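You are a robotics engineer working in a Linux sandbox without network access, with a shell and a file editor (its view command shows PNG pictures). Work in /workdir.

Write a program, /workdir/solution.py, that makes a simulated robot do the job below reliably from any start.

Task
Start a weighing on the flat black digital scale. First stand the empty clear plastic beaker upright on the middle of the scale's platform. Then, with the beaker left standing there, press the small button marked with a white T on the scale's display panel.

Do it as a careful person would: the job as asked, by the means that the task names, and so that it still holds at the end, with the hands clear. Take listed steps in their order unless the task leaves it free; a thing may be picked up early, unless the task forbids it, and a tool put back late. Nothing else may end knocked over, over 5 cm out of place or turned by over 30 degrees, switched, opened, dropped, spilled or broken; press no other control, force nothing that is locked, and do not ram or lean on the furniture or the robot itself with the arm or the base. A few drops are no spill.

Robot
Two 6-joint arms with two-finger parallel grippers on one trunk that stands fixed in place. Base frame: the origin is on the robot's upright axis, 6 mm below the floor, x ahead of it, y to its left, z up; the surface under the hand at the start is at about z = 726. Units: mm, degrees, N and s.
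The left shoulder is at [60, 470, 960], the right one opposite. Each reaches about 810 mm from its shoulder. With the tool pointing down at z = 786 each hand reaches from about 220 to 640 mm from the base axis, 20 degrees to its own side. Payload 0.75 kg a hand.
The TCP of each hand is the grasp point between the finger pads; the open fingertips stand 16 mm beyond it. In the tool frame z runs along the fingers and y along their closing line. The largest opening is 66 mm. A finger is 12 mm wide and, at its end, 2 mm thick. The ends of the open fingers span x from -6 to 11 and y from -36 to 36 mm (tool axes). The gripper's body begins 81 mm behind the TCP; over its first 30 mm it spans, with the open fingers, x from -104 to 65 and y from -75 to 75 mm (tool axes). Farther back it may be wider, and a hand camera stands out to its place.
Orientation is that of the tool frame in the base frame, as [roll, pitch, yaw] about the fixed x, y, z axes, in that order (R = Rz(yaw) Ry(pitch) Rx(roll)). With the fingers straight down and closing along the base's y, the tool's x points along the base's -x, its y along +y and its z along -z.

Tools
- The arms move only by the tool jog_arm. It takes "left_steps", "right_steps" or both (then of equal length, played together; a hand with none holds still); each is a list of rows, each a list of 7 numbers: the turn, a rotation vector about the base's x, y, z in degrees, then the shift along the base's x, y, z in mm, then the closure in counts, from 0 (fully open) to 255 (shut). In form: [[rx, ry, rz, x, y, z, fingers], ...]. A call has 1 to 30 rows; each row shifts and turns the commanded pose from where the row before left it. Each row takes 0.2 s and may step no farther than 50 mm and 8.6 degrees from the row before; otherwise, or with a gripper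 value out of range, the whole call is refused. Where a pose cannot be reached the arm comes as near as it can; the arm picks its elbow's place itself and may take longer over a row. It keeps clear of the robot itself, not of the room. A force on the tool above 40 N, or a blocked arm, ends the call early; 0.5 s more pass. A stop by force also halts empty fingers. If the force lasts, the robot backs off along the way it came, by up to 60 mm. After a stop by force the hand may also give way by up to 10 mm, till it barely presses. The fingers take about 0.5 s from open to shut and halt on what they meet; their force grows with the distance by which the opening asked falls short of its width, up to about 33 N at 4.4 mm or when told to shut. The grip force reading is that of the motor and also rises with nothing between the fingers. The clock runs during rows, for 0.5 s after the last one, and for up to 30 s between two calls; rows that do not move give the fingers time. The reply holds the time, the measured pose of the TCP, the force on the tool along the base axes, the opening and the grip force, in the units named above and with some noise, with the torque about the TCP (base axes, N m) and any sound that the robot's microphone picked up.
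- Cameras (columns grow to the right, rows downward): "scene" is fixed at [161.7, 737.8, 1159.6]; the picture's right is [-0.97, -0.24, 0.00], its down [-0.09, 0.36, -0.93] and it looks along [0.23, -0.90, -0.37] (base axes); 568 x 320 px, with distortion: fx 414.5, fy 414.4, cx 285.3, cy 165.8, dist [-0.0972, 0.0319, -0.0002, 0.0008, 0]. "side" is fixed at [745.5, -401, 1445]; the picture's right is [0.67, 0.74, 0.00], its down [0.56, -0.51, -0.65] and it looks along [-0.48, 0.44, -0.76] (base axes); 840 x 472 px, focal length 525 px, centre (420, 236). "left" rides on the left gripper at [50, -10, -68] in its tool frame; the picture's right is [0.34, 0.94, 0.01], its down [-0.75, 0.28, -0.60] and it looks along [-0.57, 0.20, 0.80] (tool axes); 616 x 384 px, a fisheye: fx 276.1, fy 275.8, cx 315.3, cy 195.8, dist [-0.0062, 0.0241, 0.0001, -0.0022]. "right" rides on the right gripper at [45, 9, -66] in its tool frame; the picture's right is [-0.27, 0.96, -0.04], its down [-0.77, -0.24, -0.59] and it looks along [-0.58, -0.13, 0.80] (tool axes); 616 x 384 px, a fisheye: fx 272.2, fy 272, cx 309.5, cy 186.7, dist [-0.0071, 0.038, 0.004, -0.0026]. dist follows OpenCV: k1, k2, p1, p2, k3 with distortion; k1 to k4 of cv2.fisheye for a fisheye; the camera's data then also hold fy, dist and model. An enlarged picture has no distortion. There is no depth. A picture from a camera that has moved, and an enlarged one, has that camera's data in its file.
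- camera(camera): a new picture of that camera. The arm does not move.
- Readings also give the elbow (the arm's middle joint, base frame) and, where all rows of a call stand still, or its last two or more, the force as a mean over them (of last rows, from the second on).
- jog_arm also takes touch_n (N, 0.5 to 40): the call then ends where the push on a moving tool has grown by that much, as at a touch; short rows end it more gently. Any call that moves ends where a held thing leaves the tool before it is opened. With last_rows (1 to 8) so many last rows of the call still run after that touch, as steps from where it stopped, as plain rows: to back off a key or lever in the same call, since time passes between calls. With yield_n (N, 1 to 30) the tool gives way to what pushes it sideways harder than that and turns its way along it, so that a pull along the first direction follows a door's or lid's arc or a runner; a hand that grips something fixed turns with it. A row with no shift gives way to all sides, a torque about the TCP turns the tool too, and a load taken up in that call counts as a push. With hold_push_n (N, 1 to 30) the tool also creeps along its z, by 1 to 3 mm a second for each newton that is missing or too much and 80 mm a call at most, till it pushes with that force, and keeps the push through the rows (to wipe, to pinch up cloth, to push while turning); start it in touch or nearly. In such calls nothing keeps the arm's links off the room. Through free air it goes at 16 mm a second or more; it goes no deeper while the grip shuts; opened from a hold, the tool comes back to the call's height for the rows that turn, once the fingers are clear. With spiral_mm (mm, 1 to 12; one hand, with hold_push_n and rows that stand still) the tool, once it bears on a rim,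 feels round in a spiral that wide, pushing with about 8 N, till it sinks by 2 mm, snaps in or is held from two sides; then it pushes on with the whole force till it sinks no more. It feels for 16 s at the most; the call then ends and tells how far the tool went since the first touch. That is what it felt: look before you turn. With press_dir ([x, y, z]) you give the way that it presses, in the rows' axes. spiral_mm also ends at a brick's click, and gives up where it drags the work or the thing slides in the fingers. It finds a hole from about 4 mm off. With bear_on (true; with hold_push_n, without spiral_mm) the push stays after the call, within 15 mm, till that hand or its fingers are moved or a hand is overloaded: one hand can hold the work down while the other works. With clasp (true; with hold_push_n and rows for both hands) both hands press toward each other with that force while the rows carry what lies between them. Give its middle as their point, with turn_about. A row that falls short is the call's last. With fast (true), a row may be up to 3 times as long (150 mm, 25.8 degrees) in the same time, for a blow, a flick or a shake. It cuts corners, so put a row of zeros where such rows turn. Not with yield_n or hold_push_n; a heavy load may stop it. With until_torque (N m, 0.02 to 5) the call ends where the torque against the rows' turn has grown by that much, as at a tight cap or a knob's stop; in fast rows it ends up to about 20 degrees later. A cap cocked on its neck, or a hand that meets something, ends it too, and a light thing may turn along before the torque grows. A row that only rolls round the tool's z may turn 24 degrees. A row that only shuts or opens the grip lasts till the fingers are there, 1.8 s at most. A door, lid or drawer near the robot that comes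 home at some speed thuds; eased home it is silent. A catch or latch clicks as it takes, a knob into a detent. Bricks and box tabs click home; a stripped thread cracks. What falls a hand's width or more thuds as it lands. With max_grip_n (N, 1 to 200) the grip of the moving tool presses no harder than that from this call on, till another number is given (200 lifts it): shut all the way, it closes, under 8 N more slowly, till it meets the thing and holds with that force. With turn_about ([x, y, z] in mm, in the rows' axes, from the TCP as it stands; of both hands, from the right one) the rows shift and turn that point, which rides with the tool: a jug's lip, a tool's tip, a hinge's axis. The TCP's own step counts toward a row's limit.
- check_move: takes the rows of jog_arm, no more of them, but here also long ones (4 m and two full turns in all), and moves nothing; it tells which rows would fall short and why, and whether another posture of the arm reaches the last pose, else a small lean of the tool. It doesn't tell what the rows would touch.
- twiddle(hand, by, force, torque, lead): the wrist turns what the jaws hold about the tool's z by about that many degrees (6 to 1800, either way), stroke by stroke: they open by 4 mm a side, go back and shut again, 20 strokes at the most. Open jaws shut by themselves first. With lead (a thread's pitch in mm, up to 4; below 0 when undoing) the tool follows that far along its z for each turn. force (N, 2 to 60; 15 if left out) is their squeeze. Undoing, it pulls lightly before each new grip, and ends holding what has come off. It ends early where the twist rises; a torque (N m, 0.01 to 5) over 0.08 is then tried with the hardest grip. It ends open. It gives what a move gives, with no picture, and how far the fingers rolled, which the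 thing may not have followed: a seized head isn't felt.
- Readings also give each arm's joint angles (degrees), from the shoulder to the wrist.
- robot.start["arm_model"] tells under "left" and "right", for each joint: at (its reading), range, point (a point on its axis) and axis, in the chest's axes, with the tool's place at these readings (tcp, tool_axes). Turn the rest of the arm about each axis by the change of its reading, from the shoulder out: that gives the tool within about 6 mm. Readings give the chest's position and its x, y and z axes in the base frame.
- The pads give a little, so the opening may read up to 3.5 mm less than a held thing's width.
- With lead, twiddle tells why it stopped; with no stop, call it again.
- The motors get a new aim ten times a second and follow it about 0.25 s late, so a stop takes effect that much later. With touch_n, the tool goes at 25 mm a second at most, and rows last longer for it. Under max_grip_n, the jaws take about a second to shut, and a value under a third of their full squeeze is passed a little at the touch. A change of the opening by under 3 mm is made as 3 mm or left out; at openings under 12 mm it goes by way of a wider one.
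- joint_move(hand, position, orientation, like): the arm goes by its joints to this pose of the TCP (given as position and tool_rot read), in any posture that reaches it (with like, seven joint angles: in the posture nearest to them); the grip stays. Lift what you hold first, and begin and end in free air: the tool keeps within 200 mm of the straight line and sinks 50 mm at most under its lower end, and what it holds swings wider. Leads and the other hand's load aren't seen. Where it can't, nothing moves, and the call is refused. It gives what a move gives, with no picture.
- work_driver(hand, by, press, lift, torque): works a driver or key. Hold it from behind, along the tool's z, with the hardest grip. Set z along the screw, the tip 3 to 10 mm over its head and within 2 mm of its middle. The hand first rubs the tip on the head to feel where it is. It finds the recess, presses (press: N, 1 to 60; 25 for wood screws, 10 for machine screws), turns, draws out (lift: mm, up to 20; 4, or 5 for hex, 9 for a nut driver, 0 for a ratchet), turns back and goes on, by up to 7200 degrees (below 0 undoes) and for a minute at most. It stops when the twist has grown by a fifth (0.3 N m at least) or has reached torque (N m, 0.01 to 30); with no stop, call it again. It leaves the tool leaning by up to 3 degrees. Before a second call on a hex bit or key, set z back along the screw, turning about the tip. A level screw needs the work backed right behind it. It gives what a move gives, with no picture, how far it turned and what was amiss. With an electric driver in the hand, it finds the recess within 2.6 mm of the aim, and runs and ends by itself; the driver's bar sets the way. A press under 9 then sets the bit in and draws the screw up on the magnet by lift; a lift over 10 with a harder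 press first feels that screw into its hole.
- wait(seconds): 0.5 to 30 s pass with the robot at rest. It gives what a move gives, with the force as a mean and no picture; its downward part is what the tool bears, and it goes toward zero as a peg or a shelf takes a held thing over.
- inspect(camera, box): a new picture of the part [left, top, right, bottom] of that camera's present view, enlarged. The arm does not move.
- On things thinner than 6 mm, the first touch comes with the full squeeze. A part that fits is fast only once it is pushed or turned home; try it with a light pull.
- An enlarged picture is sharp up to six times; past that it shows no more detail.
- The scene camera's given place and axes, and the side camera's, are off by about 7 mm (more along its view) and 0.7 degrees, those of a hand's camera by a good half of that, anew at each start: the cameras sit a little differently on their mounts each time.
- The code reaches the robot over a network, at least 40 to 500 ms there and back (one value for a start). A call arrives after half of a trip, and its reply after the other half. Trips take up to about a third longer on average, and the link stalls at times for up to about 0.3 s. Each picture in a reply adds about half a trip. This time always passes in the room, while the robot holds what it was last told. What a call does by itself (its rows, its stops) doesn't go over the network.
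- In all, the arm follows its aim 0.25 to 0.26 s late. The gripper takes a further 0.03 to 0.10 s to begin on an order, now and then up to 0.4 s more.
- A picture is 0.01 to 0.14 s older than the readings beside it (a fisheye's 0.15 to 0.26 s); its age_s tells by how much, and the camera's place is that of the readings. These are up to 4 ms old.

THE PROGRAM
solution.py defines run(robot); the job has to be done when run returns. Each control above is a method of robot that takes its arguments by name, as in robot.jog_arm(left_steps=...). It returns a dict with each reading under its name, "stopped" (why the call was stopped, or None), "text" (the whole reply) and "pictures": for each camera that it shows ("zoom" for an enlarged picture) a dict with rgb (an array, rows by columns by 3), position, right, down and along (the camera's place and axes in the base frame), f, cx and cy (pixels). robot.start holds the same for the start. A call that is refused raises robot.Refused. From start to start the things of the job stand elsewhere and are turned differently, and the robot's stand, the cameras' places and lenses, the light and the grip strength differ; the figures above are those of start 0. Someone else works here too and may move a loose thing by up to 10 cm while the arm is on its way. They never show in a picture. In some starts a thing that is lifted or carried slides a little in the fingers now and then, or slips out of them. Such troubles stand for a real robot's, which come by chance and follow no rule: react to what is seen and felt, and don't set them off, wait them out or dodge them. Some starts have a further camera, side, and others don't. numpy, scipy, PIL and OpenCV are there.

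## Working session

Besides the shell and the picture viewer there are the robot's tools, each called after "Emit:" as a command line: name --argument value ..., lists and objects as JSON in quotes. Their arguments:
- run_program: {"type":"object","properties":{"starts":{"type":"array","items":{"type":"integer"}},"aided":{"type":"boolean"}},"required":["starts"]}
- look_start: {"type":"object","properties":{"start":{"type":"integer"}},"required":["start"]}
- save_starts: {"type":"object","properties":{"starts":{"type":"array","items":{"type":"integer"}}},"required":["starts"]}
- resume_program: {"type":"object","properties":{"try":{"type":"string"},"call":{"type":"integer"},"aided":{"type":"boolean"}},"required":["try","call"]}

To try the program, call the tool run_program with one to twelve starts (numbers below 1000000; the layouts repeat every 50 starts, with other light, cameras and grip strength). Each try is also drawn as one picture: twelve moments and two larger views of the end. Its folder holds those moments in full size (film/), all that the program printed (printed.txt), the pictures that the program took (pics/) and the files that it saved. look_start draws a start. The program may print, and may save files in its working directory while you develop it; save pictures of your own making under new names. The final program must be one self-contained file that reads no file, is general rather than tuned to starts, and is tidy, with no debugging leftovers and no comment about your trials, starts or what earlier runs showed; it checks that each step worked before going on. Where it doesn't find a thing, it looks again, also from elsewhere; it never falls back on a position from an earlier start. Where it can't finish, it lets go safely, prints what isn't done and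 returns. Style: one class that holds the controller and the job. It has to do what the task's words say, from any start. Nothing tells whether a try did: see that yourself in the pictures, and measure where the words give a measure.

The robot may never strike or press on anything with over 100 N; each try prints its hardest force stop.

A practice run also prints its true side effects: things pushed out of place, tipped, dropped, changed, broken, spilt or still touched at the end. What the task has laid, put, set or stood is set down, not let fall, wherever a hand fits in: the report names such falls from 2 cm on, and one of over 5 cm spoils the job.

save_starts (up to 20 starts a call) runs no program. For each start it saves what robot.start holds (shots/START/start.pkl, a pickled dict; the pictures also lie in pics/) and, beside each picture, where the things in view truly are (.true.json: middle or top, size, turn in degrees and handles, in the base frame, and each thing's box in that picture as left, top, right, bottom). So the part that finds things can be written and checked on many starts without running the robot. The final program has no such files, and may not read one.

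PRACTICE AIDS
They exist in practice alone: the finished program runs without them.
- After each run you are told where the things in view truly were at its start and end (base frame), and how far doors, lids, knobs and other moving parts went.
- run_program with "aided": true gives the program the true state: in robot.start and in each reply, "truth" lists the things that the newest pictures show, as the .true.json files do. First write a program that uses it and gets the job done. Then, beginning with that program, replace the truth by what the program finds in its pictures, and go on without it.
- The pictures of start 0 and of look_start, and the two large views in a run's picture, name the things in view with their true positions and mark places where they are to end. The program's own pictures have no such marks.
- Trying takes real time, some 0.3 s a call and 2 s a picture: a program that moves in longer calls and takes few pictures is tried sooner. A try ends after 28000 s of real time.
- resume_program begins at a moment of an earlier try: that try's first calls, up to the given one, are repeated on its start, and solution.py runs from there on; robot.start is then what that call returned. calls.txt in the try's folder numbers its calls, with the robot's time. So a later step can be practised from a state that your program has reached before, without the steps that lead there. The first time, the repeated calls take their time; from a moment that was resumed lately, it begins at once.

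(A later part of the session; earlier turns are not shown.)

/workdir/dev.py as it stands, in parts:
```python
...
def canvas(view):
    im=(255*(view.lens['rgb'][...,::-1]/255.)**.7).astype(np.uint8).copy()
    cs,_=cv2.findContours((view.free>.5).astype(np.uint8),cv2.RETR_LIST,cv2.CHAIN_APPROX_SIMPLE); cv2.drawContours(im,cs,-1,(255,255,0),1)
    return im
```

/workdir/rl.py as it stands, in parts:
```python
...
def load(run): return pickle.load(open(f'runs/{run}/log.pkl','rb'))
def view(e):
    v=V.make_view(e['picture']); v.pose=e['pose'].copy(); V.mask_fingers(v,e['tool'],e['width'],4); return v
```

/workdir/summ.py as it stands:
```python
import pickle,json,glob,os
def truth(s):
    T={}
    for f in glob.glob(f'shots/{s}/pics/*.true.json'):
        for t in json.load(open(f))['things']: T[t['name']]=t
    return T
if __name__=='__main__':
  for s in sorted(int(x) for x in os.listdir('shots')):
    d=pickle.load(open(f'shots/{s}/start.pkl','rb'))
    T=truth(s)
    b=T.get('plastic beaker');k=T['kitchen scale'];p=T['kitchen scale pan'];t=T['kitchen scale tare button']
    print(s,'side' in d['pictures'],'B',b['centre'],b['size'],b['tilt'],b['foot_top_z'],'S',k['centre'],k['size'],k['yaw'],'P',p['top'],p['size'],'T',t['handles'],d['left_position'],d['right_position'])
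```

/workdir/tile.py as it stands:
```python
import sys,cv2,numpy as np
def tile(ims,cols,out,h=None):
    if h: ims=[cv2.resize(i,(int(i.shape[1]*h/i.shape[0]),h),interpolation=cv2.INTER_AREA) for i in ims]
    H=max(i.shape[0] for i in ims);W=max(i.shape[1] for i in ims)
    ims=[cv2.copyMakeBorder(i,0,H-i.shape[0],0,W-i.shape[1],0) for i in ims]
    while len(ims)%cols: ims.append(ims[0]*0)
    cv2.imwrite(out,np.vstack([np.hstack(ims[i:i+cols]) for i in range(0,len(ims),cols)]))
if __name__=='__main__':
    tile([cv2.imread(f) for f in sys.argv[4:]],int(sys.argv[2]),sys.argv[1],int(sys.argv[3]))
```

```bash
cd /workdir && cat job.py
```

```text
def flat(v):
    return np.asarray(v, float) * [1, 1, 0]


def limited(v, length):
    return v * min(1.0, length / (np.linalg.norm(v) + 1e-9))


def foot(beaker):
    return apply(beaker, -RIM_HEIGHT * UP)


def heading(v):
    return np.degrees(np.arctan2(v[1], v[0]))


class Weighing:
    """The arm controller and the job. A step that fails raises RuntimeError and is tried anew."""

    def __init__(self, robot):
        self.robot = robot
        self.state = robot.start
        self.arms = robot.start["arm_model"]
        self.chest = frame(np.array(robot.start["chest axes"]).T, robot.start["chest position"])
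        self.shoulder = {hand: apply(self.chest, self.arms[hand]["point"][1]) for hand in SIDES}
        self.opening = dict.fromkeys(SIDES, OPEN)
        self.lead = dict.fromkeys(SIDES, np.zeros(6))  # each joint's aim, within its friction band
        self.level = dict.fromkeys(SIDES, np.eye(3))  # turns the tool as read into the tool as seen
        self.mount = dict.fromkeys(SIDES, np.eye(4))  # corrects the camera's place on the hand
        self.mount_seen = dict.fromkeys(SIDES, 0.5)
        self.counter = COUNTER_GUESS
        self.scale = None
        self.beaker = None
        self.load = None
        self.standing = False
        self.tared = False

    # ---- Moving ----

    def tool(self, hand, levelled=True):
        rotation = Rotation.from_euler("xyz", self.state[hand + "_tool_rot"], degrees=True).as_matrix()
        return frame(self.level[hand] @ rotation if levelled else rotation, self.state[hand + "_position"])

    def joints(self, hand):
        return np.array(self.state[hand + "_joint angles"])[JOINTS]

    def jacobian(self, hand, angles):
        """The tool's step for one degree of each joint."""
        arm, pose, axes, pivots = self.arms[hand], self.chest, [], []
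        for index, angle in zip(JOINTS, angles):
            axis, point = unit(np.array(arm["axis"][index])), np.array(arm["point"][index])
            axes.append(pose[:3, :3] @ axis)
            pivots.append(apply(pose, point))
            rotation = turn(axis * (angle - arm["at"][index]))
            pose = pose @ frame(rotation, point - rotation @ point)
        return np.hstack([axes, np.radians(np.cross(axes, apply(pose, arm["tcp"]) - pivots))]).T

    def wrist(self, hand, pose):
        """The way from the shoulder to the wrist at a pose of the tool."""
        return apply(pose, -HAND_LENGTH * UP) - self.shoulder[hand]

    def path(self, hand, target, stride):
        """Poses on the line to the target, rolling the way round that the wrist allows."""
        ends = []
        for pose in (self.tool(hand), target):
            lean = swing(-UP, pose[:3, 2])
            middle = heading(pose[:3, 3] - self.shoulder[hand]) - 130 * SIDES[hand]
            yaw = middle + (heading(turn(-lean) @ pose[:3, 0]) - middle + 180) % 360 - 180
            ends.append(np.r_[lean, yaw, pose[:3, 3]])
        change = ends[1] - ends[0]
        count = int(max(np.linalg.norm(change[4:]) / stride, np.linalg.norm(change[:4]) / 6.5)) + 2
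        return [frame(turn(p[:3]) @ turn(p[3] * UP) @ np.diag([1.0, -1.0, -1.0]), p[4:])
                for p in np.linspace(*ends, count)]

    def jog(self, hand, steps, **options):
        closure = round(255 * (1 - self.opening[hand] / OPEN))
        rows = [[*map(float, step), closure] for step in steps]
        for first in range(0, len(rows), 30):
            self.state = self.robot.jog_arm(**{hand + "_steps": rows[first:first + 30]}, **options)
            if self.state["stopped"]:
                self.lead[hand] = np.zeros(6)
                raise RuntimeError(self.state["stopped"])

    def move(self, hand, target, stride):
        """Go straight to a pose. A joint that reverses is first led across its friction band."""
        poses, angles, lead, steps = self.path(hand, target, stride), self.joints(hand), self.lead[hand], []
        for before, after in zip(poses, poses[1:]):
            shoulder_band = 0.25 + 0.0018 * np.linalg.norm(flat(self.wrist(hand, after)))
            band = np.array([0.15, shoulder_band, 0.48, 0.15, 0.28, 0.18])
            jacobian, step = self.jacobian(hand, angles), difference(after, before)
            change = np.linalg.solve(jacobian.T @ jacobian + 1e-4 * np.eye(6), jacobian.T @ step)
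            wanted = np.clip(lead + 10 * change, -band, band)
            step += jacobian @ (wanted - lead)
            parts = int(max(np.linalg.norm(step[:3]) / 8.4, np.linalg.norm(step[3:]) / 48, abs(change[2]) / 5)) + 1
            steps += [step / parts] * parts
            angles, lead = angles + change, wanted
        self.jog(hand, steps)
        short = np.linalg.lstsq(self.jacobian(hand, self.joints(hand)), difference(target, self.tool(hand)),
                                rcond=1e-3)[0]
        self.lead[hand] = np.clip(lead + short, -band, band)

    def reach(self, hand, target, stride=10.0, within=2.5):
        """Move, and correct by the readings till the tool is at the target."""
        for _ in range(4):
            self.move(hand, target, stride)
            error = difference(target, self.tool(hand))
            if np.linalg.norm(error[3:]) < within and np.linalg.norm(error[:3]) < within:
                return
        if np.linalg.norm(error[3:]) > within + 15:
            raise RuntimeError(f"the {hand} arm falls short")

    def travel(self, hand, target, within=15.0):
        """Go to a pose above the work, rising first if the hand is down among the things."""
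        tool = self.tool(hand)
        clear = self.counter + SCALE_HEIGHT + RIM_HEIGHT + 70
        if tool[2, 3] < clear - 20:
            self.move(hand, raised(tool, clear - tool[2, 3]), 15.0)
        self.opening[hand] = OPEN
        self.reach(hand, target, 30.0, within)

    def grip(self, hand, opening, squeeze=SQUEEZE):
        self.opening[hand] = opening
        self.jog(hand, [np.zeros(6)] * 3, max_grip_n=squeeze)

    def attitude(self, hand, point, lean, skew=22.0):
        """Fingers leaning away from the shoulder with the camera on top, where it looks down.

        The skew keeps the wrist's roll off its stop.
        """
        yaw = heading(point - self.shoulder[hand]) - skew * SIDES[hand]
        return turn(yaw * UP) @ turn([0, -lean, 0]) @ np.diag([1.0, -1.0, -1.0])

    def distance(self, hand, point):
        return np.linalg.norm(flat(point - self.shoulder[hand]))

    def nearer_hand(self, point):
        return min(SIDES, key=lambda hand: self.distance(hand, point))

    def park(self, hand):
        place = self.shoulder[hand] + [330, -90 * SIDES[hand], 40]
        if np.linalg.norm(self.tool(hand)[:3, 3] - place) > 30:
            self.travel(hand, frame(self.attitude(hand, place, 15), place), 25.0)

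    def make_room(self, hand):
        self.park("left" if hand == "right" else "right")

    def hover(self, hand, point, height=250.0):
        """Bring the hand's camera over a point, or as near as the arm reaches."""
        rotation = self.attitude(hand, point, LEANS[0])
        pose = frame(rotation, flat(point) + (self.counter + height) * UP - 30 * unit(flat(rotation[:, 2])))
        wrist = self.wrist(hand, pose)
        excess = np.linalg.norm(flat(wrist)) - np.sqrt(STRETCH ** 2 - wrist[2] ** 2)
        pose[:3, 3] -= max(excess, 0) * unit(flat(wrist))
        self.make_room(hand)
        self.travel(hand, pose)

    # ---- Looking ----

    def look(self, hand, picture=None):
        """A view from the hand's camera, whose place is corrected by where the fingertips show."""
        view = make_view(picture or self.robot.camera(camera=hand)["pictures"][hand])
        read, width = self.tool(hand, levelled=False), self.state[hand + "_width"]
        if self.mount_seen[hand] < 0.97 and width > OPEN - 2:
            fingers = fit_fingers(view, read, width)
            if fingers.seen > self.mount_seen[hand]:
                self.mount[hand], self.mount_seen[hand] = np.linalg.inv(fingers.pose) @ read, fingers.seen
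        view.pose = self.tool(hand) @ self.mount[hand] @ np.linalg.inv(read) @ view.pose
        mask_fingers(view, self.tool(hand), width, 4)
        return view

    def level_by(self, hand, view, pose):
        """Correct the hand's tilt, and the view's, by a thing that stands level; returns its pose."""
        rotation, pivot = turn(swing(pose[:3, 2], UP)), self.tool(hand)[:3, 3]
        correction = frame(rotation, pivot - rotation @ pivot)
        self.level[hand] = rotation @ self.level[hand]
        view.pose = correction @ view.pose
        return correction @ pose

    def see_scale(self, hand, view):
        result = find_scale(view, self.counter + SCALE_HEIGHT)
        if result and result.seen > 0.7:
            self.scale = self.level_by(hand, view, result.pose)
            self.counter = self.scale[2, 3] - SCALE_HEIGHT
        elif result:
            self.scale = result.pose
        return result is not None

    def see_beaker(self, hand, view):
        result = find_beaker(view, self.counter + RIM_HEIGHT + SCALE_HEIGHT / 2)
        if result:
            self.beaker = result.pose
        return result is not None

    def see_lying_beaker(self, view, near, span):
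        below = self.counter + SCALE_HEIGHT * (self.gap_to_scale(near) == 0)
        pose = find_lying_beaker(view, flat(near) + (below + RIM_RADIUS) * UP, span)
        if pose is not None:
            self.beaker = pose
        return pose is not None

    def track_scale(self, view):
        """Follow the scale in a close view that shows only part of it."""
        yaw = heading(self.scale[:3, 0])
        result = (fit_scale(view, frame(turn(yaw * UP), self.scale[:3, 3]), TRACKED)
                  or find_scale(view, self.scale[2, 3], yaw))
        if result:
            self.scale = result.pose
        return result is not None

    def search(self, see, near, name, hand=None):
        """Look over near, then over the rest of the counter, till see finds its thing."""
        spots = [np.array([x, y, 0.0]) for x in (340, 450, 560) for y in (-320, -160, 0, 160, 320)]
        spots.sort(key=lambda spot: np.linalg.norm(flat(spot - near)))
        for index, spot in enumerate([near] + spots):
            looker = hand if hand and index == 0 else self.nearer_hand(spot)
            self.hover(looker, spot)
            view = self.look(looker)
            if see(looker, view):
                return view
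        raise RuntimeError(f"{name} is nowhere to be seen")

    def survey(self):
        """Know roughly where both things are, and where each camera sits on its hand."""
        middle = (self.shoulder["left"] + self.shoulder["right"]) / 2 + [390, 0, 0]
        for hand in SIDES:
            if self.mount_seen[hand] < 0.85:
                self.park(hand)
                self.look(hand)
        if self.scale is None:
            self.search(self.see_scale, middle, "the scale")
        if self.beaker is None:
            self.search(self.see_beaker, middle, "the beaker")

    def overview(self, hand):
        """See the whole scale from above with that hand."""
        for _ in range(3):
            before = self.scale[:3, 3]
            view = self.search(self.see_scale, before, "the scale", hand)
            if np.linalg.norm(flat(self.scale[:3, 3] - before)) < 40:
                break
        return view

    def beaker_stands(self, hand, within):
        """Whether the beaker stands upright within so many mm of the platform's middle."""
        self.standing = False
        if not self.see_beaker(hand, self.overview(hand)):
            self.search(self.see_beaker, foot(self.beaker), "the standing beaker")
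        offset = apply(np.linalg.inv(self.scale), self.beaker[:3, 3]) - PLATFORM - RIM_HEIGHT * UP
        self.standing = np.linalg.norm(flat(offset)) < within and abs(offset[2]) < 15
        return self.standing

    # ---- The beaker ----

    def plan(self):
        """The hand and lean for the next carry, and whether that hand gets to the platform."""
        start, goal = foot(self.beaker), apply(self.scale, PLATFORM)
        needed = max(self.distance(self.nearer_hand(point), point) for point in (start, goal))
        for lean in LEANS:
            span = STRETCH + np.hypot(HAND_LENGTH * np.sin(np.radians(lean)), RIM_RADIUS)
            if needed <= span:
                farthest = {hand: max(self.distance(hand, start), self.distance(hand, goal)) for hand in SIDES}
                hand = min(farthest, key=farthest.get)
                return (hand, lean, True) if farthest[hand] <= span else (self.nearer_hand(start), lean, False)
        raise RuntimeError("the beaker or the scale is out of reach")

    def gap_to_scale(self, points):
        outside = np.abs(apply(np.linalg.inv(self.scale), points)[..., :2]) - SCALE_HALF
        return np.linalg.norm(np.maximum(outside, 0), axis=-1)

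    def handover_spot(self, view):
        """A bare place on the counter, clear of the scale, that both hands reach."""
        middle = (self.shoulder["left"] + self.shoulder["right"]) / 2
        level, points, shown = plan_view(view, view.grey, self.counter, middle + [390, 0, 0], 260, 4.0)
        busy = shown & (np.hypot(*np.gradient(cv2.GaussianBlur(level, (0, 0), 1.0))) > 0.08)
        cost = np.max([np.linalg.norm(flat(points - shoulder), axis=-1) for shoulder in self.shoulder.values()], 0)
        cost += 25 * (ndimage.distance_transform_edt(~busy) * 4.0 < RIM_RADIUS + 10)
        cost[self.gap_to_scale(points) < FOOT_RADIUS + 35] = np.inf
        cost[points[..., 0] < middle[0] + 280] = np.inf
        return points.reshape(-1, 3)[cost.argmin()]

    def pinch_pose(self, hand, lean):
        """The tool astride the beaker's wall, with the beaker on the camera's side."""
        rotation = self.attitude(hand, self.beaker[:3, 3], lean)
        ahead = (PINCH_DEPTH + 4) / 2 * np.tan(np.radians(lean + 10)) * unit(flat(rotation[:, 2]))
        tips = self.beaker[:3, 3] + SIDES[hand] * (RIM_RADIUS - 3) * rotation[:, 1] + ahead - PINCH_DEPTH * UP
        return frame(rotation, tips - rotation @ TIP)

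    def pick_up(self, hand, lean):
        """Come down on the beaker in stages, looking at each, and pinch its wall."""
        heights, slack, stage = (110, 40, 0), (30, 10, 5), 0
        self.make_room(hand)
        for _ in range(12):
            aim = self.pinch_pose(hand, lean)
            if stage == 0:
                self.travel(hand, raised(aim, heights[0]))
            else:
                self.opening[hand] = STRADDLE
                self.reach(hand, raised(aim, heights[stage]))
            view = self.look(hand)
            result = find_beaker(view, self.beaker[2, 3])
            if result is None:
                self.search(self.see_beaker, foot(self.beaker), "the standing beaker", hand)
                raise RuntimeError("the beaker was not where it had been seen")
            self.beaker = result.pose
            if result.aligned and np.linalg.norm(swing(result.pose[:3, 2], UP)) < 7:
                self.beaker = self.level_by(hand, view, result.pose)
            if np.linalg.norm(self.pinch_pose(hand, lean)[:3, 3] - aim[:3, 3]) > 45:
                raise RuntimeError("the beaker has been moved")
            miss = np.linalg.norm(raised(self.pinch_pose(hand, lean), heights[stage])[:3, 3] - self.tool(hand)[:3, 3])
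            if miss < slack[stage]:
                stage += 1
            elif miss > 14:
                stage = 0
            if stage == len(heights):
                self.grip(hand, 0.0)
                self.load = SimpleNamespace(hand=hand, lean=lean, origin=foot(self.beaker),
                                            pose=np.linalg.inv(self.tool(hand)) @ self.beaker)
                self.check_grip()
                return
        raise RuntimeError("the fingers did not get astride the beaker's wall")

    def check_grip(self):
        if self.state[self.load.hand + "_width"] < 0.8:
            raise RuntimeError("the beaker is not between the fingers")

    def carried(self):
        return self.tool(self.load.hand) @ self.load.pose

    def see_load(self):
        """See how the beaker hangs in the fingers; returns the view with its rim masked."""
        self.check_grip()
        view, expected = self.look(self.load.hand), self.carried()
        result = find_beaker(view, expected[2, 3])
        if result is None or np.linalg.norm(result.pose[:3, 3] - expected[:3, 3]) > 25:
            raise RuntimeError("the beaker does not show in the fingers")
        self.load.pose = np.linalg.inv(self.tool(self.load.hand)) @ result.pose
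        view.free = without_rim(view, result.pose)
        return view

    def carry(self, point, within=3.0):
        """Bring the beaker's foot to a point, turning the hand to right it as far as the arm reaches."""
        load = self.load
        attitude = self.attitude(load.hand, point, load.lean)
        righting = swing(attitude @ load.pose[:3, 2], UP)
        for most in (18, 12, 6, 0):
            rotation = turn(limited(righting, most)) @ attitude
            pose = frame(rotation, point - rotation @ foot(load.pose))
            if np.linalg.norm(self.wrist(load.hand, pose)) < STRETCH + 10:
                break
        self.reach(load.hand, pose, 14.0, within)
        self.check_grip()

    def carry_over(self, point):
        """Carry the beaker over a point, just clear of the scale, in legs with a look after each.

        Returns the last view.
        """
        above = flat(point) + (self.scale[2, 3] + CLEARANCE) * UP
        for _ in range(12):
            way = above - foot(self.carried())
            leg = way * UP if way[2] > 7 and np.linalg.norm(flat(way)) > 10 else limited(way, 130)
            self.carry(foot(self.carried()) + leg, 5.0)
            view = self.see_load()
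            if np.linalg.norm(flat(above - foot(self.carried()))) < 8:
                return view
        raise RuntimeError("the beaker does not get to where it should go")

    def set_down(self, point):
        """Lower the beaker till it meets the surface at that point, and let go of it."""
        hand = self.load.hand
        self.carry(point + 7 * UP)
        bearing = self.state[hand + "_force"][2]
        for _ in range(6):
            miss = point - foot(self.carried())
            self.move(hand, moved(self.tool(hand), np.r_[0, 0, 0, 0.5 * flat(miss) - 2.5 * UP]), 2.0)
            gap = foot(self.carried())[2] - point[2]
            pushing = self.state[hand + "_force"][2] - max(bearing, 5) > 3.5
            if gap < -3 or (pushing and gap < 5):
                break
        self.release()

    def release(self):
        hand, self.beaker, self.load = self.load.hand, self.carried(), None
        self.grip(hand, STRADDLE)
        self.move(hand, raised(self.tool(hand), 70), 15.0)

    def transfer(self):
        """Carry the beaker onto the platform, or toward the other hand; returns the hand if it got there."""
        hand, lean, direct = self.plan()
        spot = self.handover_spot(self.overview(hand))
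        if self.plan() != (hand, lean, direct):
            return None
        self.pick_up(hand, lean)
        if not direct:
            if self.track_scale(self.carry_over(spot)) and self.gap_to_scale(spot) < FOOT_RADIUS + 5:
                raise RuntimeError("the scale is in the way of the handover")
            self.set_down(flat(spot) + self.load.origin[2] * UP)
            return None
        for _ in range(5):
            if not self.track_scale(self.carry_over(apply(self.scale, PLATFORM))):
                raise RuntimeError("the scale does not show under the beaker")
            if np.linalg.norm(flat(apply(self.scale, PLATFORM) - foot(self.carried()))) < 10:
                self.set_down(apply(self.scale, PLATFORM))
                return hand
        raise RuntimeError("the beaker did not get over the platform's middle")

    def clasp_pose(self, hand, back):
        """The open fingers round the lying beaker's middle, or so far back from there.

        The hand comes from the mouth's side if that faces the shoulder, and else from above.
        """
        middle, mouth = apply(self.beaker, MIDDLE), unit(flat(self.beaker[:3, 2]))
        outward = unit(flat(middle - self.shoulder[hand]))
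        facing = mouth @ outward < 0
        for share in np.arange(0, 1.1, 0.1):
            along = turn(np.cross(36 * limited(share * outward - facing * mouth, 1.1), UP)) @ -UP
            closing = unit(np.cross(along, mouth if facing else -mouth))
            rotation = np.c_[np.cross(closing, along), closing, along]
            if np.linalg.norm(self.wrist(hand, frame(rotation, middle - 60 * along))) < STRETCH - 10:
                break
        return frame(rotation, middle - (4 + back) * along)

    def stand_up(self):
        """Take the lying beaker round its middle, and stand it up or lay it mouth toward the shoulder."""
        hand = self.nearer_hand(apply(self.beaker, MIDDLE))
        spot = self.handover_spot(self.overview(hand))
        for back in (130, 110, 60, 60, 60):
            self.reach(hand, self.clasp_pose(hand, back), 20.0, back / 20)
            if not self.see_lying_beaker(self.look(hand), apply(self.beaker, MIDDLE), 50):
                raise RuntimeError("the lying beaker does not show under the hand")
            miss = difference(self.clasp_pose(hand, 60), self.tool(hand))
            if np.linalg.norm(miss[3:]) < 10 and np.linalg.norm(miss[:3]) < 10:
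                break
        else:
            raise RuntimeError("the hand did not get over the lying beaker")
        for back in (30, 0):
            self.reach(hand, self.clasp_pose(hand, back), 5.0)
        self.grip(hand, 0.0, SQUEEZE / 2)
        if self.state[hand + "_width"] < 2 * FOOT_RADIUS - 8:
            raise RuntimeError("the lying beaker is not between the fingers")
        held = np.linalg.inv(self.tool(hand)) @ self.beaker
        rotation = self.attitude(hand, spot, 40)
        if (rotation @ held[:3, 2])[2] < np.cos(np.radians(22)):
            rotation = self.attitude(hand, spot, 0, 180 if held[0, 2] > 0 else 30)
        lowest = (apply(held, np.vstack(ENDS)[:, :3]) @ rotation[2]).min()
        pose = frame(rotation, flat(spot) + (self.counter + 3 - lowest) * UP)
        self.reach(hand, raised(self.tool(hand), self.counter + 100 - self.tool(hand)[2, 3]), 10.0, 6.0)
        self.reach(hand, raised(pose, self.counter + 100 - pose[2, 3]), 14.0, 6.0)
        self.reach(hand, pose, 5.0, 4.0)
        self.grip(hand, OPEN)
        self.move(hand, pose @ frame(np.eye(3), -100 * UP), 8.0)
        self.beaker = pose @ held

    def stand_beaker(self):
        goal = apply(self.scale, PLATFORM)
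        hand = self.nearer_hand(goal) if np.linalg.norm(flat(foot(self.beaker) - goal)) < 50 else None
        for attempt in range(8):
            if hand and self.beaker_stands(hand, 12 + attempt):
                return
            self.tared = False
            hand = self.transfer()
        raise RuntimeError("the beaker does not stand on the platform's middle")

    # ---- The button ----

    def press_pose(self, hand, height):
        """The fingertips so high over the button, with the hand leaning away from the beaker."""
        button = apply(self.scale, BUTTON)
        axis = np.cross(unit(flat(apply(self.scale, PLATFORM) - button)), UP)
        for lean in (12, 20, 28):
            rotation = turn(lean * axis) @ self.attitude(hand, button, 0, 36)
            pose = frame(rotation, button - rotation @ (TIP - [1.5, 0, 0]))
            if np.linalg.norm(self.wrist(hand, pose)) < STRETCH:
                break
        return raised(pose, height)

    def aim_at_button(self, hand):
        """Come down in stages, looking at each, till the fingertips are just over the button."""
        self.make_room(hand)
        self.travel(hand, self.press_pose(hand, 120))
        for height in (45, 12, 12, 12, 12, 12):
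            if not self.track_scale(self.look(hand)):
                raise RuntimeError("the scale does not show under the hand")
            miss = self.press_pose(hand, 12)[:3, 3] - self.tool(hand)[:3, 3]
            if np.linalg.norm(flat(miss)) > 45:
                raise RuntimeError("the scale has been moved")
            if np.linalg.norm(flat(miss)) < 3.5 and abs(miss[2]) < 7:
                return
            self.reach(hand, self.press_pose(hand, height))
        raise RuntimeError("the fingertips did not get over the button")

    def press_tare(self):
        """Press one step past the button's click, or till it bottoms out, then read the display; returns the hand."""
        hand = self.nearer_hand(apply(self.scale, BUTTON))
        self.aim_at_button(hand)
        self.grip(hand, 0.0)
        clicked = False
        for _ in range(16):
            height = self.tool(hand)[2, 3] - self.press_pose(hand, 0)[2, 3]
            if height < -12 or self.state[hand + "_force"][2] > 28:
                break
            self.move(hand, self.press_pose(hand, height - 3), 2.0)
            if clicked:
                break
            clicked = "click" in str(self.state.get("heard"))
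        self.move(hand, self.press_pose(hand, 70), 15.0)
        self.grip(hand, OPEN)
        view = self.look(hand)
        zero = shows_zero(view, self.scale) if self.track_scale(view) else None
        self.tared = clicked if zero is None else zero
        if not self.tared:
            raise RuntimeError("the display has not gone to zero")
        return hand

    # ---- The job ----

    def attempt(self, step):
        """Run a step; tells whether it went through."""
        try:
            step()
        except (RuntimeError, self.robot.Refused) as trouble:
            print(f"Setback: {trouble}")
            return False
        return True

    def put_back(self):
        self.check_grip()
        self.carry_over(self.load.origin)
        self.set_down(self.load.origin)

    def let_go(self):
        """Empty the hand after a setback: a beaker that is still held goes back where it stood."""
        if self.load and not self.attempt(self.put_back) and self.load:
            self.attempt(self.release)

    def work(self):
        self.survey()
        self.stand_beaker()
        if not self.tared and not self.beaker_stands(self.press_tare(), 22):
            raise RuntimeError("the beaker has left the platform's middle")

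    def run(self):
        for hand in SIDES:
            view = self.look(hand, self.robot.start["pictures"].get(hand))
            self.see_scale(hand, view)
            if self.beaker is None:
                self.see_beaker(hand, view)
        for _ in range(8):
            if self.attempt(self.work):
                break
            self.let_go()
        for hand in SIDES:
            self.attempt(lambda: self.park(hand))
        if not self.standing:
            print("Not done: the beaker is not seen standing on the platform's middle, so no weighing is started.")
        elif not self.tared:
            print("Not done: the beaker stands on the scale, but the scale is not tared.")
        else:
            print("Done: the beaker stands on the scale and the scale is tared.")


def run(robot):
    Weighing(robot).run()
```

```bash
cd /workdir && cat wrap.py knock.py e6.py rl.py st.py t4.py t5.py; ls runs | tail -30
```

```text
class Dev(Weighing):
    def __init__(self, robot):
        super().__init__(robot); self.log=[]; self.truth={}; self.note(robot.start); self.tag=''
        self.out=open('log.txt','w')
        np.set_printoptions(precision=1,suppress=True,linewidth=200)
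        for name in 'overview pick_up see_load carry set_down release beaker_stands aim_at_button press_tare plan handover_spot grip track_scale search stand_up see_lying_beaker'.split():
            if hasattr(self,name): self.wrap(name)
    def say(self,*a): print(*a,file=self.out,flush=True)
    def note(self,r):
        for t in r.get('truth',[]): self.truth[t['name']]=t
    def tr(self):
        b=self.truth.get('plastic beaker'); p=self.truth.get('kitchen scale pan')
        return '' if not(b and p) else f"| B {b['centre']} {b['tilt']} {b['foot_top_z'][0]} P {p['top']}".replace('.0','')
    def wrap(self,name):
        f=getattr(self,name)
        def g(*a,**k):
            self.tag=name; x=''
            try: r=f(*a,**k)
            except Exception as e:
                self.say(self.state['time'],name,'RAISED',e,self.tr()); raise
            if name in('plan','handover_spot','track_scale'): x=r
            if name=='see_lying_beaker': x=f'{r} {apply(self.beaker,-46*UP)} {heading(self.beaker[:3,2])%360:.0f} {self.beaker[2,2]:.2f}'
            if name in('overview','track_scale'): x=f'{x} goal {apply(self.scale,PLATFORM)} lev {[Rotation.from_matrix(l).as_rotvec(degrees=True)[:2].round(1).tolist() for l in self.level.values()]}'
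            if name=='beaker_stands': x=f'{r} {apply(np.linalg.inv(self.scale), self.beaker[:3, 3]) - PLATFORM - RIM_HEIGHT * UP}'
            if self.load: x=f"{x} foot {foot(self.carried())} tilt {swing(UP,self.carried()[:3,2])[:2]} inhand {self.load.pose[:3,3]} w {self.state[self.load.hand+'_width']} {self.state[self.load.hand+'_grasp_force']}"
            self.say(self.state['time'],name,x,self.tr()); return r
        setattr(self,name,g)
    def jog(self,hand,steps,**o):
        try: super().jog(hand,steps,**o)
        finally: self.note(self.state)
    def move(self,hand,target,stride):
        super().move(hand,target,stride)
        self.say('    .',hand[0],self.tool(hand)[:3,3],difference(self.tool(hand),target),'F',self.state[hand+'_force'],self.joints(hand)[3:],self.state.get('heard',''),self.tr())
    def look(self,hand,picture=None):
        if picture is None:
            r=self.robot.camera(camera=hand); self.note(r); picture=r['pictures'][hand]
        v=super().look(hand,picture)
        self.log.append(dict(tag=self.tag,time=self.state['time'],hand=hand,picture=picture,pose=v.pose.copy(),tool=self.tool(hand),width=self.state[hand+'_width'],truth=dict(self.truth),scale=self.scale,beaker=self.beaker,counter=self.counter))
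        self.say('    look',len(self.log)-1,hand,'%.2f'%self.mount_seen[hand])
        return v


def run(robot):
    import pickle
    j=Dev(robot)
    try: j.run()
    finally: pickle.dump(j.log,open('log.pkl','wb'))


def begin(j):
    for hand in SIDES:
        view = j.look(hand, j.robot.start["pictures"].get(hand)); j.see_scale(hand, view)
        if j.beaker is None: j.see_beaker(hand, view)
    j.survey()
    j.overview('right'); j.overview('left')

def knock(j, psi):
    d=np.array([np.cos(np.radians(psi)),np.sin(np.radians(psi)),0])
    for _ in range(3):
        hand=j.nearer_hand(foot(j.beaker))
        j.search(j.see_beaker, foot(j.beaker), 'b', hand)
        rim=j.beaker[:3,3].copy(); R=j.attitude(hand,rim,35)
        P=lambda p: frame(R,p-R@TIP)
        j.travel(hand,P(rim+60*UP),5); j.reach(hand,P(rim+15*UP),10,5)
        if j.see_beaker(hand,j.look(hand)) and np.linalg.norm(j.beaker[:3,3]-rim)<20: break
    rim=j.beaker[:3,3].copy()
    j.grip(hand,0.0)
    j.reach(hand,P(rim-14*UP),10,4); j.move(hand,P(rim-15*UP+50*d),6); j.move(hand,P(rim-20*UP+75*d),6); j.move(hand,P(rim+60*UP+120*d),20)
    j.robot.wait(seconds=3)
    return hand,rim+70*d


def run(robot):
    import pickle
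    j=Dev(robot)
    T=lambda: f"{np.array(j.truth['plastic beaker']['centre'],int)}t{j.truth['plastic beaker']['tilt']}"
    try:
        begin(j)
        first=round(robot.start['left_position'][0]*10)%6
        for psi in np.roll((100,190,340,140,240,290),first)[:4]:
            hand,p=knock(j,psi); j.tag='lying'; s=f'psi {psi}'
            for k in range(3):
                hand=j.nearer_hand(p); j.hover(hand,p); v=j.look(hand); s+=' '+T()
                if j.truth['plastic beaker']['tilt']<30: break
                if not j.see_lying_beaker(v,p,150): s+=' unseen'; p=np.array(j.truth['plastic beaker']['centre']); continue
                s+=f' {hand[0]}{heading(j.beaker[:3,2])%360:.0f}'
                j.attempt(j.stand_up); p=apply(j.beaker,MIDDLE)
            print(s,'end',T())
            if j.truth['plastic beaker']['tilt']>30: break
            j.search(j.see_beaker,p,'b'); hand=j.nearer_hand(p); j.pick_up(hand,35.0)
            q=np.array([440,150,j.load.origin[2]]); j.carry_over(q); j.set_down(q)
    except RuntimeError as e: print('ERR',e)
    finally: pickle.dump(j.log,open('log.pkl','wb'))
import pickle,numpy as np,cv2,sys,importlib
from dev import *
import vis as V
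def load(run): return pickle.load(open(f'runs/{run}/log.pkl','rb'))
def view(e):
    v=V.make_view(e['picture']); v.pose=e['pose'].copy(); V.mask_fingers(v,e['tool'],e['width'],4); return v
import re,sys,glob
for d in sorted(glob.glob(f'runs/{sys.argv[1]}_*'),key=lambda s:int(s.split('start')[1])):
    out=[]
    for l in open(d+'/log.txt'):
        if l.startswith(' '): continue
        w=l.split(); m=re.search(r'\| B \[(.*?)\] (\d+) (\d+)',l); ww=re.search(r' w ([\d.]+)',l)
        if 'RAISED' in l: out.append('!'+w[1]); continue
        if not m: continue
        if w[1] in('pick_up','lift','carry'): out.append(f"{w[1][0]}{m[2]}°w{ww[1]}")
        if w[1]=='release': out.append('R |')
        if w[1]=='plan': 
            p=l.split('(')[1].split(')')[0].replace("'",'').replace(', ','')
            p=p[0]+p[-8:].lstrip('tf').replace('.0','')
            if not out or out[-1]!=p: out.append(p)
    print(d.split('start')[1],' '.join(out))
from rl import *
ims=[]
for r in ('011_start55','011_start60','011_start64'):
    row=[]
    for e in load(r)[-4:]:
        v=view(e); c=np.array(e['truth']['plastic beaker']['centre']); p=V.project(v,c)
        d=np.linalg.norm(c-v.pose[:3,3]); h=int(85*275/d)
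        im=cv2.getRectSubPix(canvas(v),(2*h,2*h),(float(p[0]),float(p[1]))); row.append(cv2.resize(im,(280,280),interpolation=cv2.INTER_CUBIC))
    ims.append(np.hstack(row))
cv2.imwrite('/tmp/o.png',np.vstack(ims))
from rl import *
import ly,time
from multiprocessing import Pool
cv2.setNumThreads(1)
def one(a):
    r,i=a; e=load(r)[i]; v=view(e); c=np.array(e['truth']['plastic beaker']['centre'])
    t=time.time(); cs=ly.cands(v,e['counter']+31); t=time.time()-t
    if not cs: return f'{r} {i} none'
    f=cs[0]; rev=[g for g in cs if g.pose[:3,2]@f.pose[:3,2]<-.5 and np.linalg.norm(g.mid-f.mid)<40]
    a=f.pose[:3,2]
    return f"{r[-2:]} {i} tilt{e['truth']['plastic beaker']['tilt']} off{np.abs(c-v.pose[:3,3])[:2].max():.0f} err {(f.mid-c).round()} yaw {np.degrees(np.arctan2(a[1],a[0])):.0f} el {np.degrees(np.arcsin(a[2])):.0f} co {f.coarse:.2f} sc {f.score:.2f} m {f.match:.2f} s {f.seen:.2f} | rev "+(f"{rev[0].score:.2f} m {rev[0].match:.2f}" if rev else '')+f' t{t:.1f}'
jobs=[(r,i) for r in ('011_start55','011_start60','011_start64') for i in (-4,-3,-2,-1)]+[('010_start50',i) for i in range(8,17)]+[(r,-4) for r in ('011_start52','011_start54','011_start56','011_start57')]
with Pool(4) as p: print('\n'.join(p.map(one,jobs)))
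009_start24
009_start25
009_start26
010_start27
010_start28
010_start29
010_start30
010_start31
010_start32
010_start33
010_start34
010_start35
010_start36
010_start37
010_start50
011_start52
011_start54
011_start55
011_start56
011_start57
011_start60
011_start64
011_start71
012_start56
012_start64
012_start69
012_start85
013_start56
013_start69
013_start85
```

```bash
cd /workdir && cat dev.py && grep -v '^    \.' runs/013_start69/log.txt | cut -c1-200 | tail -60
```

```text
import pickle,numpy as np,cv2,sys
from tile import tile
from summ import truth
np.set_printoptions(precision=2,suppress=True,linewidth=170)
def start(s): return pickle.load(open(f'shots/{s}/start.pkl','rb'))
def draw(V,im,view,res,model,r=1):
    if res is None: return
    px=V.project(view,V.apply(res.pose,model[:,:3]))
    for p,v,f in zip(px,res.visible,res.found):
        cv2.circle(im,(int(round(p[0])),int(round(p[1]))),r,(0,255,0) if f else (0,0,255) if v else (255,0,0),-1)
def canvas(view):
    im=(255*(view.lens['rgb'][...,::-1]/255.)**.7).astype(np.uint8).copy()
    cs,_=cv2.findContours((view.free>.5).astype(np.uint8),cv2.RETR_LIST,cv2.CHAIN_APPROX_SIMPLE); cv2.drawContours(im,cs,-1,(255,255,0),1)
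    return im
    look 0 left 1.00
    look 1 right 0.71
    look 2 right 0.99
    look 3 right 0.99
16.2 search  | B [430, 196, 767] 0 720 P [491, -68, 738]
16.2 overview  goal [494.7 -64.3 739.3] lev [[0.0, 0.0], [-0.7, 0.8]] | B [430, 196, 767] 0 720 P [491, -68, 738]
    look 4 left 1.00
24.3 search  | B [430, 196, 767] 0 720 P [491, -68, 738]
24.3 overview  goal [491.7 -77.2 738.5] lev [[-0.4, 2.1], [-0.7, 0.8]] | B [430, 196, 767] 0 720 P [491, -68, 738]
    look 5 left 1.00
29.2 search  | B [430, 196, 767] 0 720 P [491, -68, 738]
    look 6 left 1.00
    look 7 left 1.00
37.6 search  | B [469, 243, 767] 0 720 P [491, -68, 738]
    look 8 left 1.00
47.2 grip  | B [469, 243, 767] 0 720 P [491, -68, 738]
    look 9 left 1.00
59.3 see_lying_beaker True [461.7 298.4 750.3] 96 0.10 | B [466, 295, 751] 86 701 P [491, -68, 738]
    look 10 left 1.00
66.0 search  | B [466, 295, 751] 86 701 P [491, -68, 738]
66.0 overview  goal [491.9 -78.  739. ] lev [[-0.7, 2.2], [-0.7, 0.8]] | B [466, 295, 751] 86 701 P [491, -68, 738]
66.0 handover_spot [342.2  80.1 721. ] | B [466, 295, 751] 86 701 P [491, -68, 738]
    look 11 left 1.00
75.6 see_lying_beaker True [457.2 296.8 744.5] 95 0.10 | B [466, 295, 751] 86 701 P [491, -68, 738]
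    look 12 left 1.00
77.1 see_lying_beaker True [457.1 295.4 744.4] 95 0.10 | B [466, 295, 751] 86 701 P [491, -68, 738]
    look 13 left 1.00
78.8 see_lying_beaker False [457.1 295.4 744.4] 95 0.10 | B [466, 295, 751] 86 701 P [491, -68, 738]
78.8 stand_up RAISED the lying beaker does not show under the hand | B [466, 295, 751] 86 701 P [491, -68, 738]
    look 14 left 1.00
89.3 see_lying_beaker True [461.5 296.9 749.8] 96 0.08 | B [466, 295, 751] 86 701 P [491, -68, 738]
    look 15 left 1.00
95.3 search  | B [466, 295, 751] 86 701 P [491, -68, 738]
95.3 overview  goal [490.9 -77.6 738.4] lev [[-0.5, 2.2], [-0.7, 0.8]] | B [466, 295, 751] 86 701 P [491, -68, 738]
95.3 handover_spot [342.2  80.1 720.4] | B [466, 295, 751] 86 701 P [491, -68, 738]
    look 16 left 1.00
104.8 see_lying_beaker True [457.4 297.1 744.8] 95 0.10 | B [466, 295, 751] 86 701 P [491, -68, 738]
    look 17 left 1.00
106.3 see_lying_beaker False [457.4 297.1 744.8] 95 0.10 | B [466, 295, 751] 86 701 P [491, -68, 738]
106.3 stand_up RAISED the lying beaker does not show under the hand | B [466, 295, 751] 86 701 P [491, -68, 738]
    look 18 left 1.00
116.5 see_lying_beaker True [462.5 298.  749.5] 96 0.08 | B [466, 295, 751] 86 701 P [491, -68, 738]
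    look 19 left 1.00
122.6 search  | B [466, 295, 751] 86 701 P [491, -68, 738]
122.6 overview  goal [491.4 -77.6 739. ] lev [[-0.5, 2.0], [-0.7, 0.8]] | B [466, 295, 751] 86 701 P [491, -68, 738]
122.6 handover_spot [342.2  80.1 721. ] | B [466, 295, 751] 86 701 P [491, -68, 738]
    look 20 left 1.00
132.3 see_lying_beaker True [457.5 297.1 744.8] 95 0.10 | B [466, 295, 751] 86 701 P [491, -68, 738]
    look 21 left 1.00
133.9 see_lying_beaker False [457.5 297.1 744.8] 95 0.10 | B [466, 295, 751] 86 701 P [491, -68, 738]
133.9 stand_up RAISED the lying beaker does not show under the hand | B [466, 295, 751] 86 701 P [491, -68, 738]
```

```bash
cd /workdir && grep -v '^    \.' runs/013_start85/log.txt | cut -c1-200 | tail -45; nproc
```

```text
    look 0 left 0.99
    look 1 right 0.90
    look 2 right 0.94
12.2 search  | B [439, 185, 757] 0 711 P [475, -81, 729]
12.2 overview  goal [475.  -75.3 722.4] lev [[0.0, 0.0], [2.7, 2.3]] | B [439, 185, 757] 0 711 P [475, -81, 729]
    look 3 left 0.99
19.9 search  | B [439, 185, 757] 0 711 P [475, -81, 729]
19.9 overview  goal [477.6 -90.3 726. ] lev [[-0.4, 2.2], [2.7, 2.3]] | B [439, 185, 757] 0 711 P [475, -81, 729]
    look 4 left 0.99
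24.8 search  | B [439, 185, 757] 0 711 P [475, -81, 729]
    look 5 left 0.99
33.6 grip  | B [439, 185, 757] 0 711 P [475, -81, 729]
    look 6 left 0.99
45.6 see_lying_beaker True [428.3 251.9 741.2] 105 0.07 | B [428, 249, 742] 86 699 P [475, -81, 729]
    look 7 left 0.99
52.0 search  | B [428, 249, 742] 86 699 P [475, -81, 729]
52.0 overview  goal [475.7 -89.9 727. ] lev [[-0.3, 2.4], [2.7, 2.3]] | B [428, 249, 742] 86 699 P [475, -81, 729]
52.0 handover_spot [341.9  80.  709. ] | B [428, 249, 742] 86 699 P [475, -81, 729]
    look 8 left 0.99
61.2 see_lying_beaker False [428.3 251.9 741.2] 105 0.07 | B [428, 249, 742] 86 699 P [475, -81, 729]
61.2 stand_up RAISED the lying beaker does not show under the hand | B [428, 249, 742] 86 699 P [475, -81, 729]
    look 9 left 0.99
70.6 see_lying_beaker True [426.1 252.2 738.9] 105 0.08 | B [428, 249, 742] 86 699 P [475, -81, 729]
    look 10 left 0.99
76.5 search  | B [428, 249, 742] 86 699 P [475, -81, 729]
76.5 overview  goal [475.7 -91.5 726.4] lev [[-0.5, 2.5], [2.7, 2.3]] | B [428, 249, 742] 86 699 P [475, -81, 729]
76.5 handover_spot [341.9  80.  708.4] | B [428, 249, 742] 86 699 P [475, -81, 729]
    look 11 left 0.99
85.7 see_lying_beaker False [426.1 252.2 738.9] 105 0.08 | B [428, 249, 742] 86 699 P [475, -81, 729]
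85.7 stand_up RAISED the lying beaker does not show under the hand | B [428, 249, 742] 86 699 P [475, -81, 729]
    look 12 left 0.99
94.9 see_lying_beaker True [424.6 251.9 738.4] 105 0.08 | B [428, 249, 742] 86 699 P [475, -81, 729]
    look 13 left 0.99
101.0 search  | B [428, 249, 742] 86 699 P [475, -81, 729]
101.0 overview  goal [475.  -90.1 725.8] lev [[-0.5, 2.5], [2.7, 2.3]] | B [428, 249, 742] 86 699 P [475, -81, 729]
101.0 handover_spot [341.9  80.  707.8] | B [428, 249, 742] 86 699 P [475, -81, 729]
    look 14 left 0.99
110.4 see_lying_beaker False [424.6 251.9 738.4] 105 0.08 | B [428, 249, 742] 86 699 P [475, -81, 729]
110.4 stand_up RAISED the lying beaker does not show under the hand | B [428, 249, 742] 86 699 P [475, -81, 729]
2
```

```bash
cd /workdir && cat > t6.py <<'E'
from rl import *
ims=[]
for r,i in (('013_start69',12),('013_start69',13),('013_start69',17),('013_start85',6),('013_start85',8),('013_start56',None)):
    L=load(r)
    if i is None: i=[k for k,e in enumerate(L) if e['tag']=='see_lying_beaker'][1]
    e=L[i]; v=view(e); im=canvas(v)
    ims.append(im)
cv2.imwrite('/tmp/o.png',np.vstack([np.hstack(ims[k:k+2]) for k in (0,2,4)]))
E
python t6.py
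```

```text
(no output)
```

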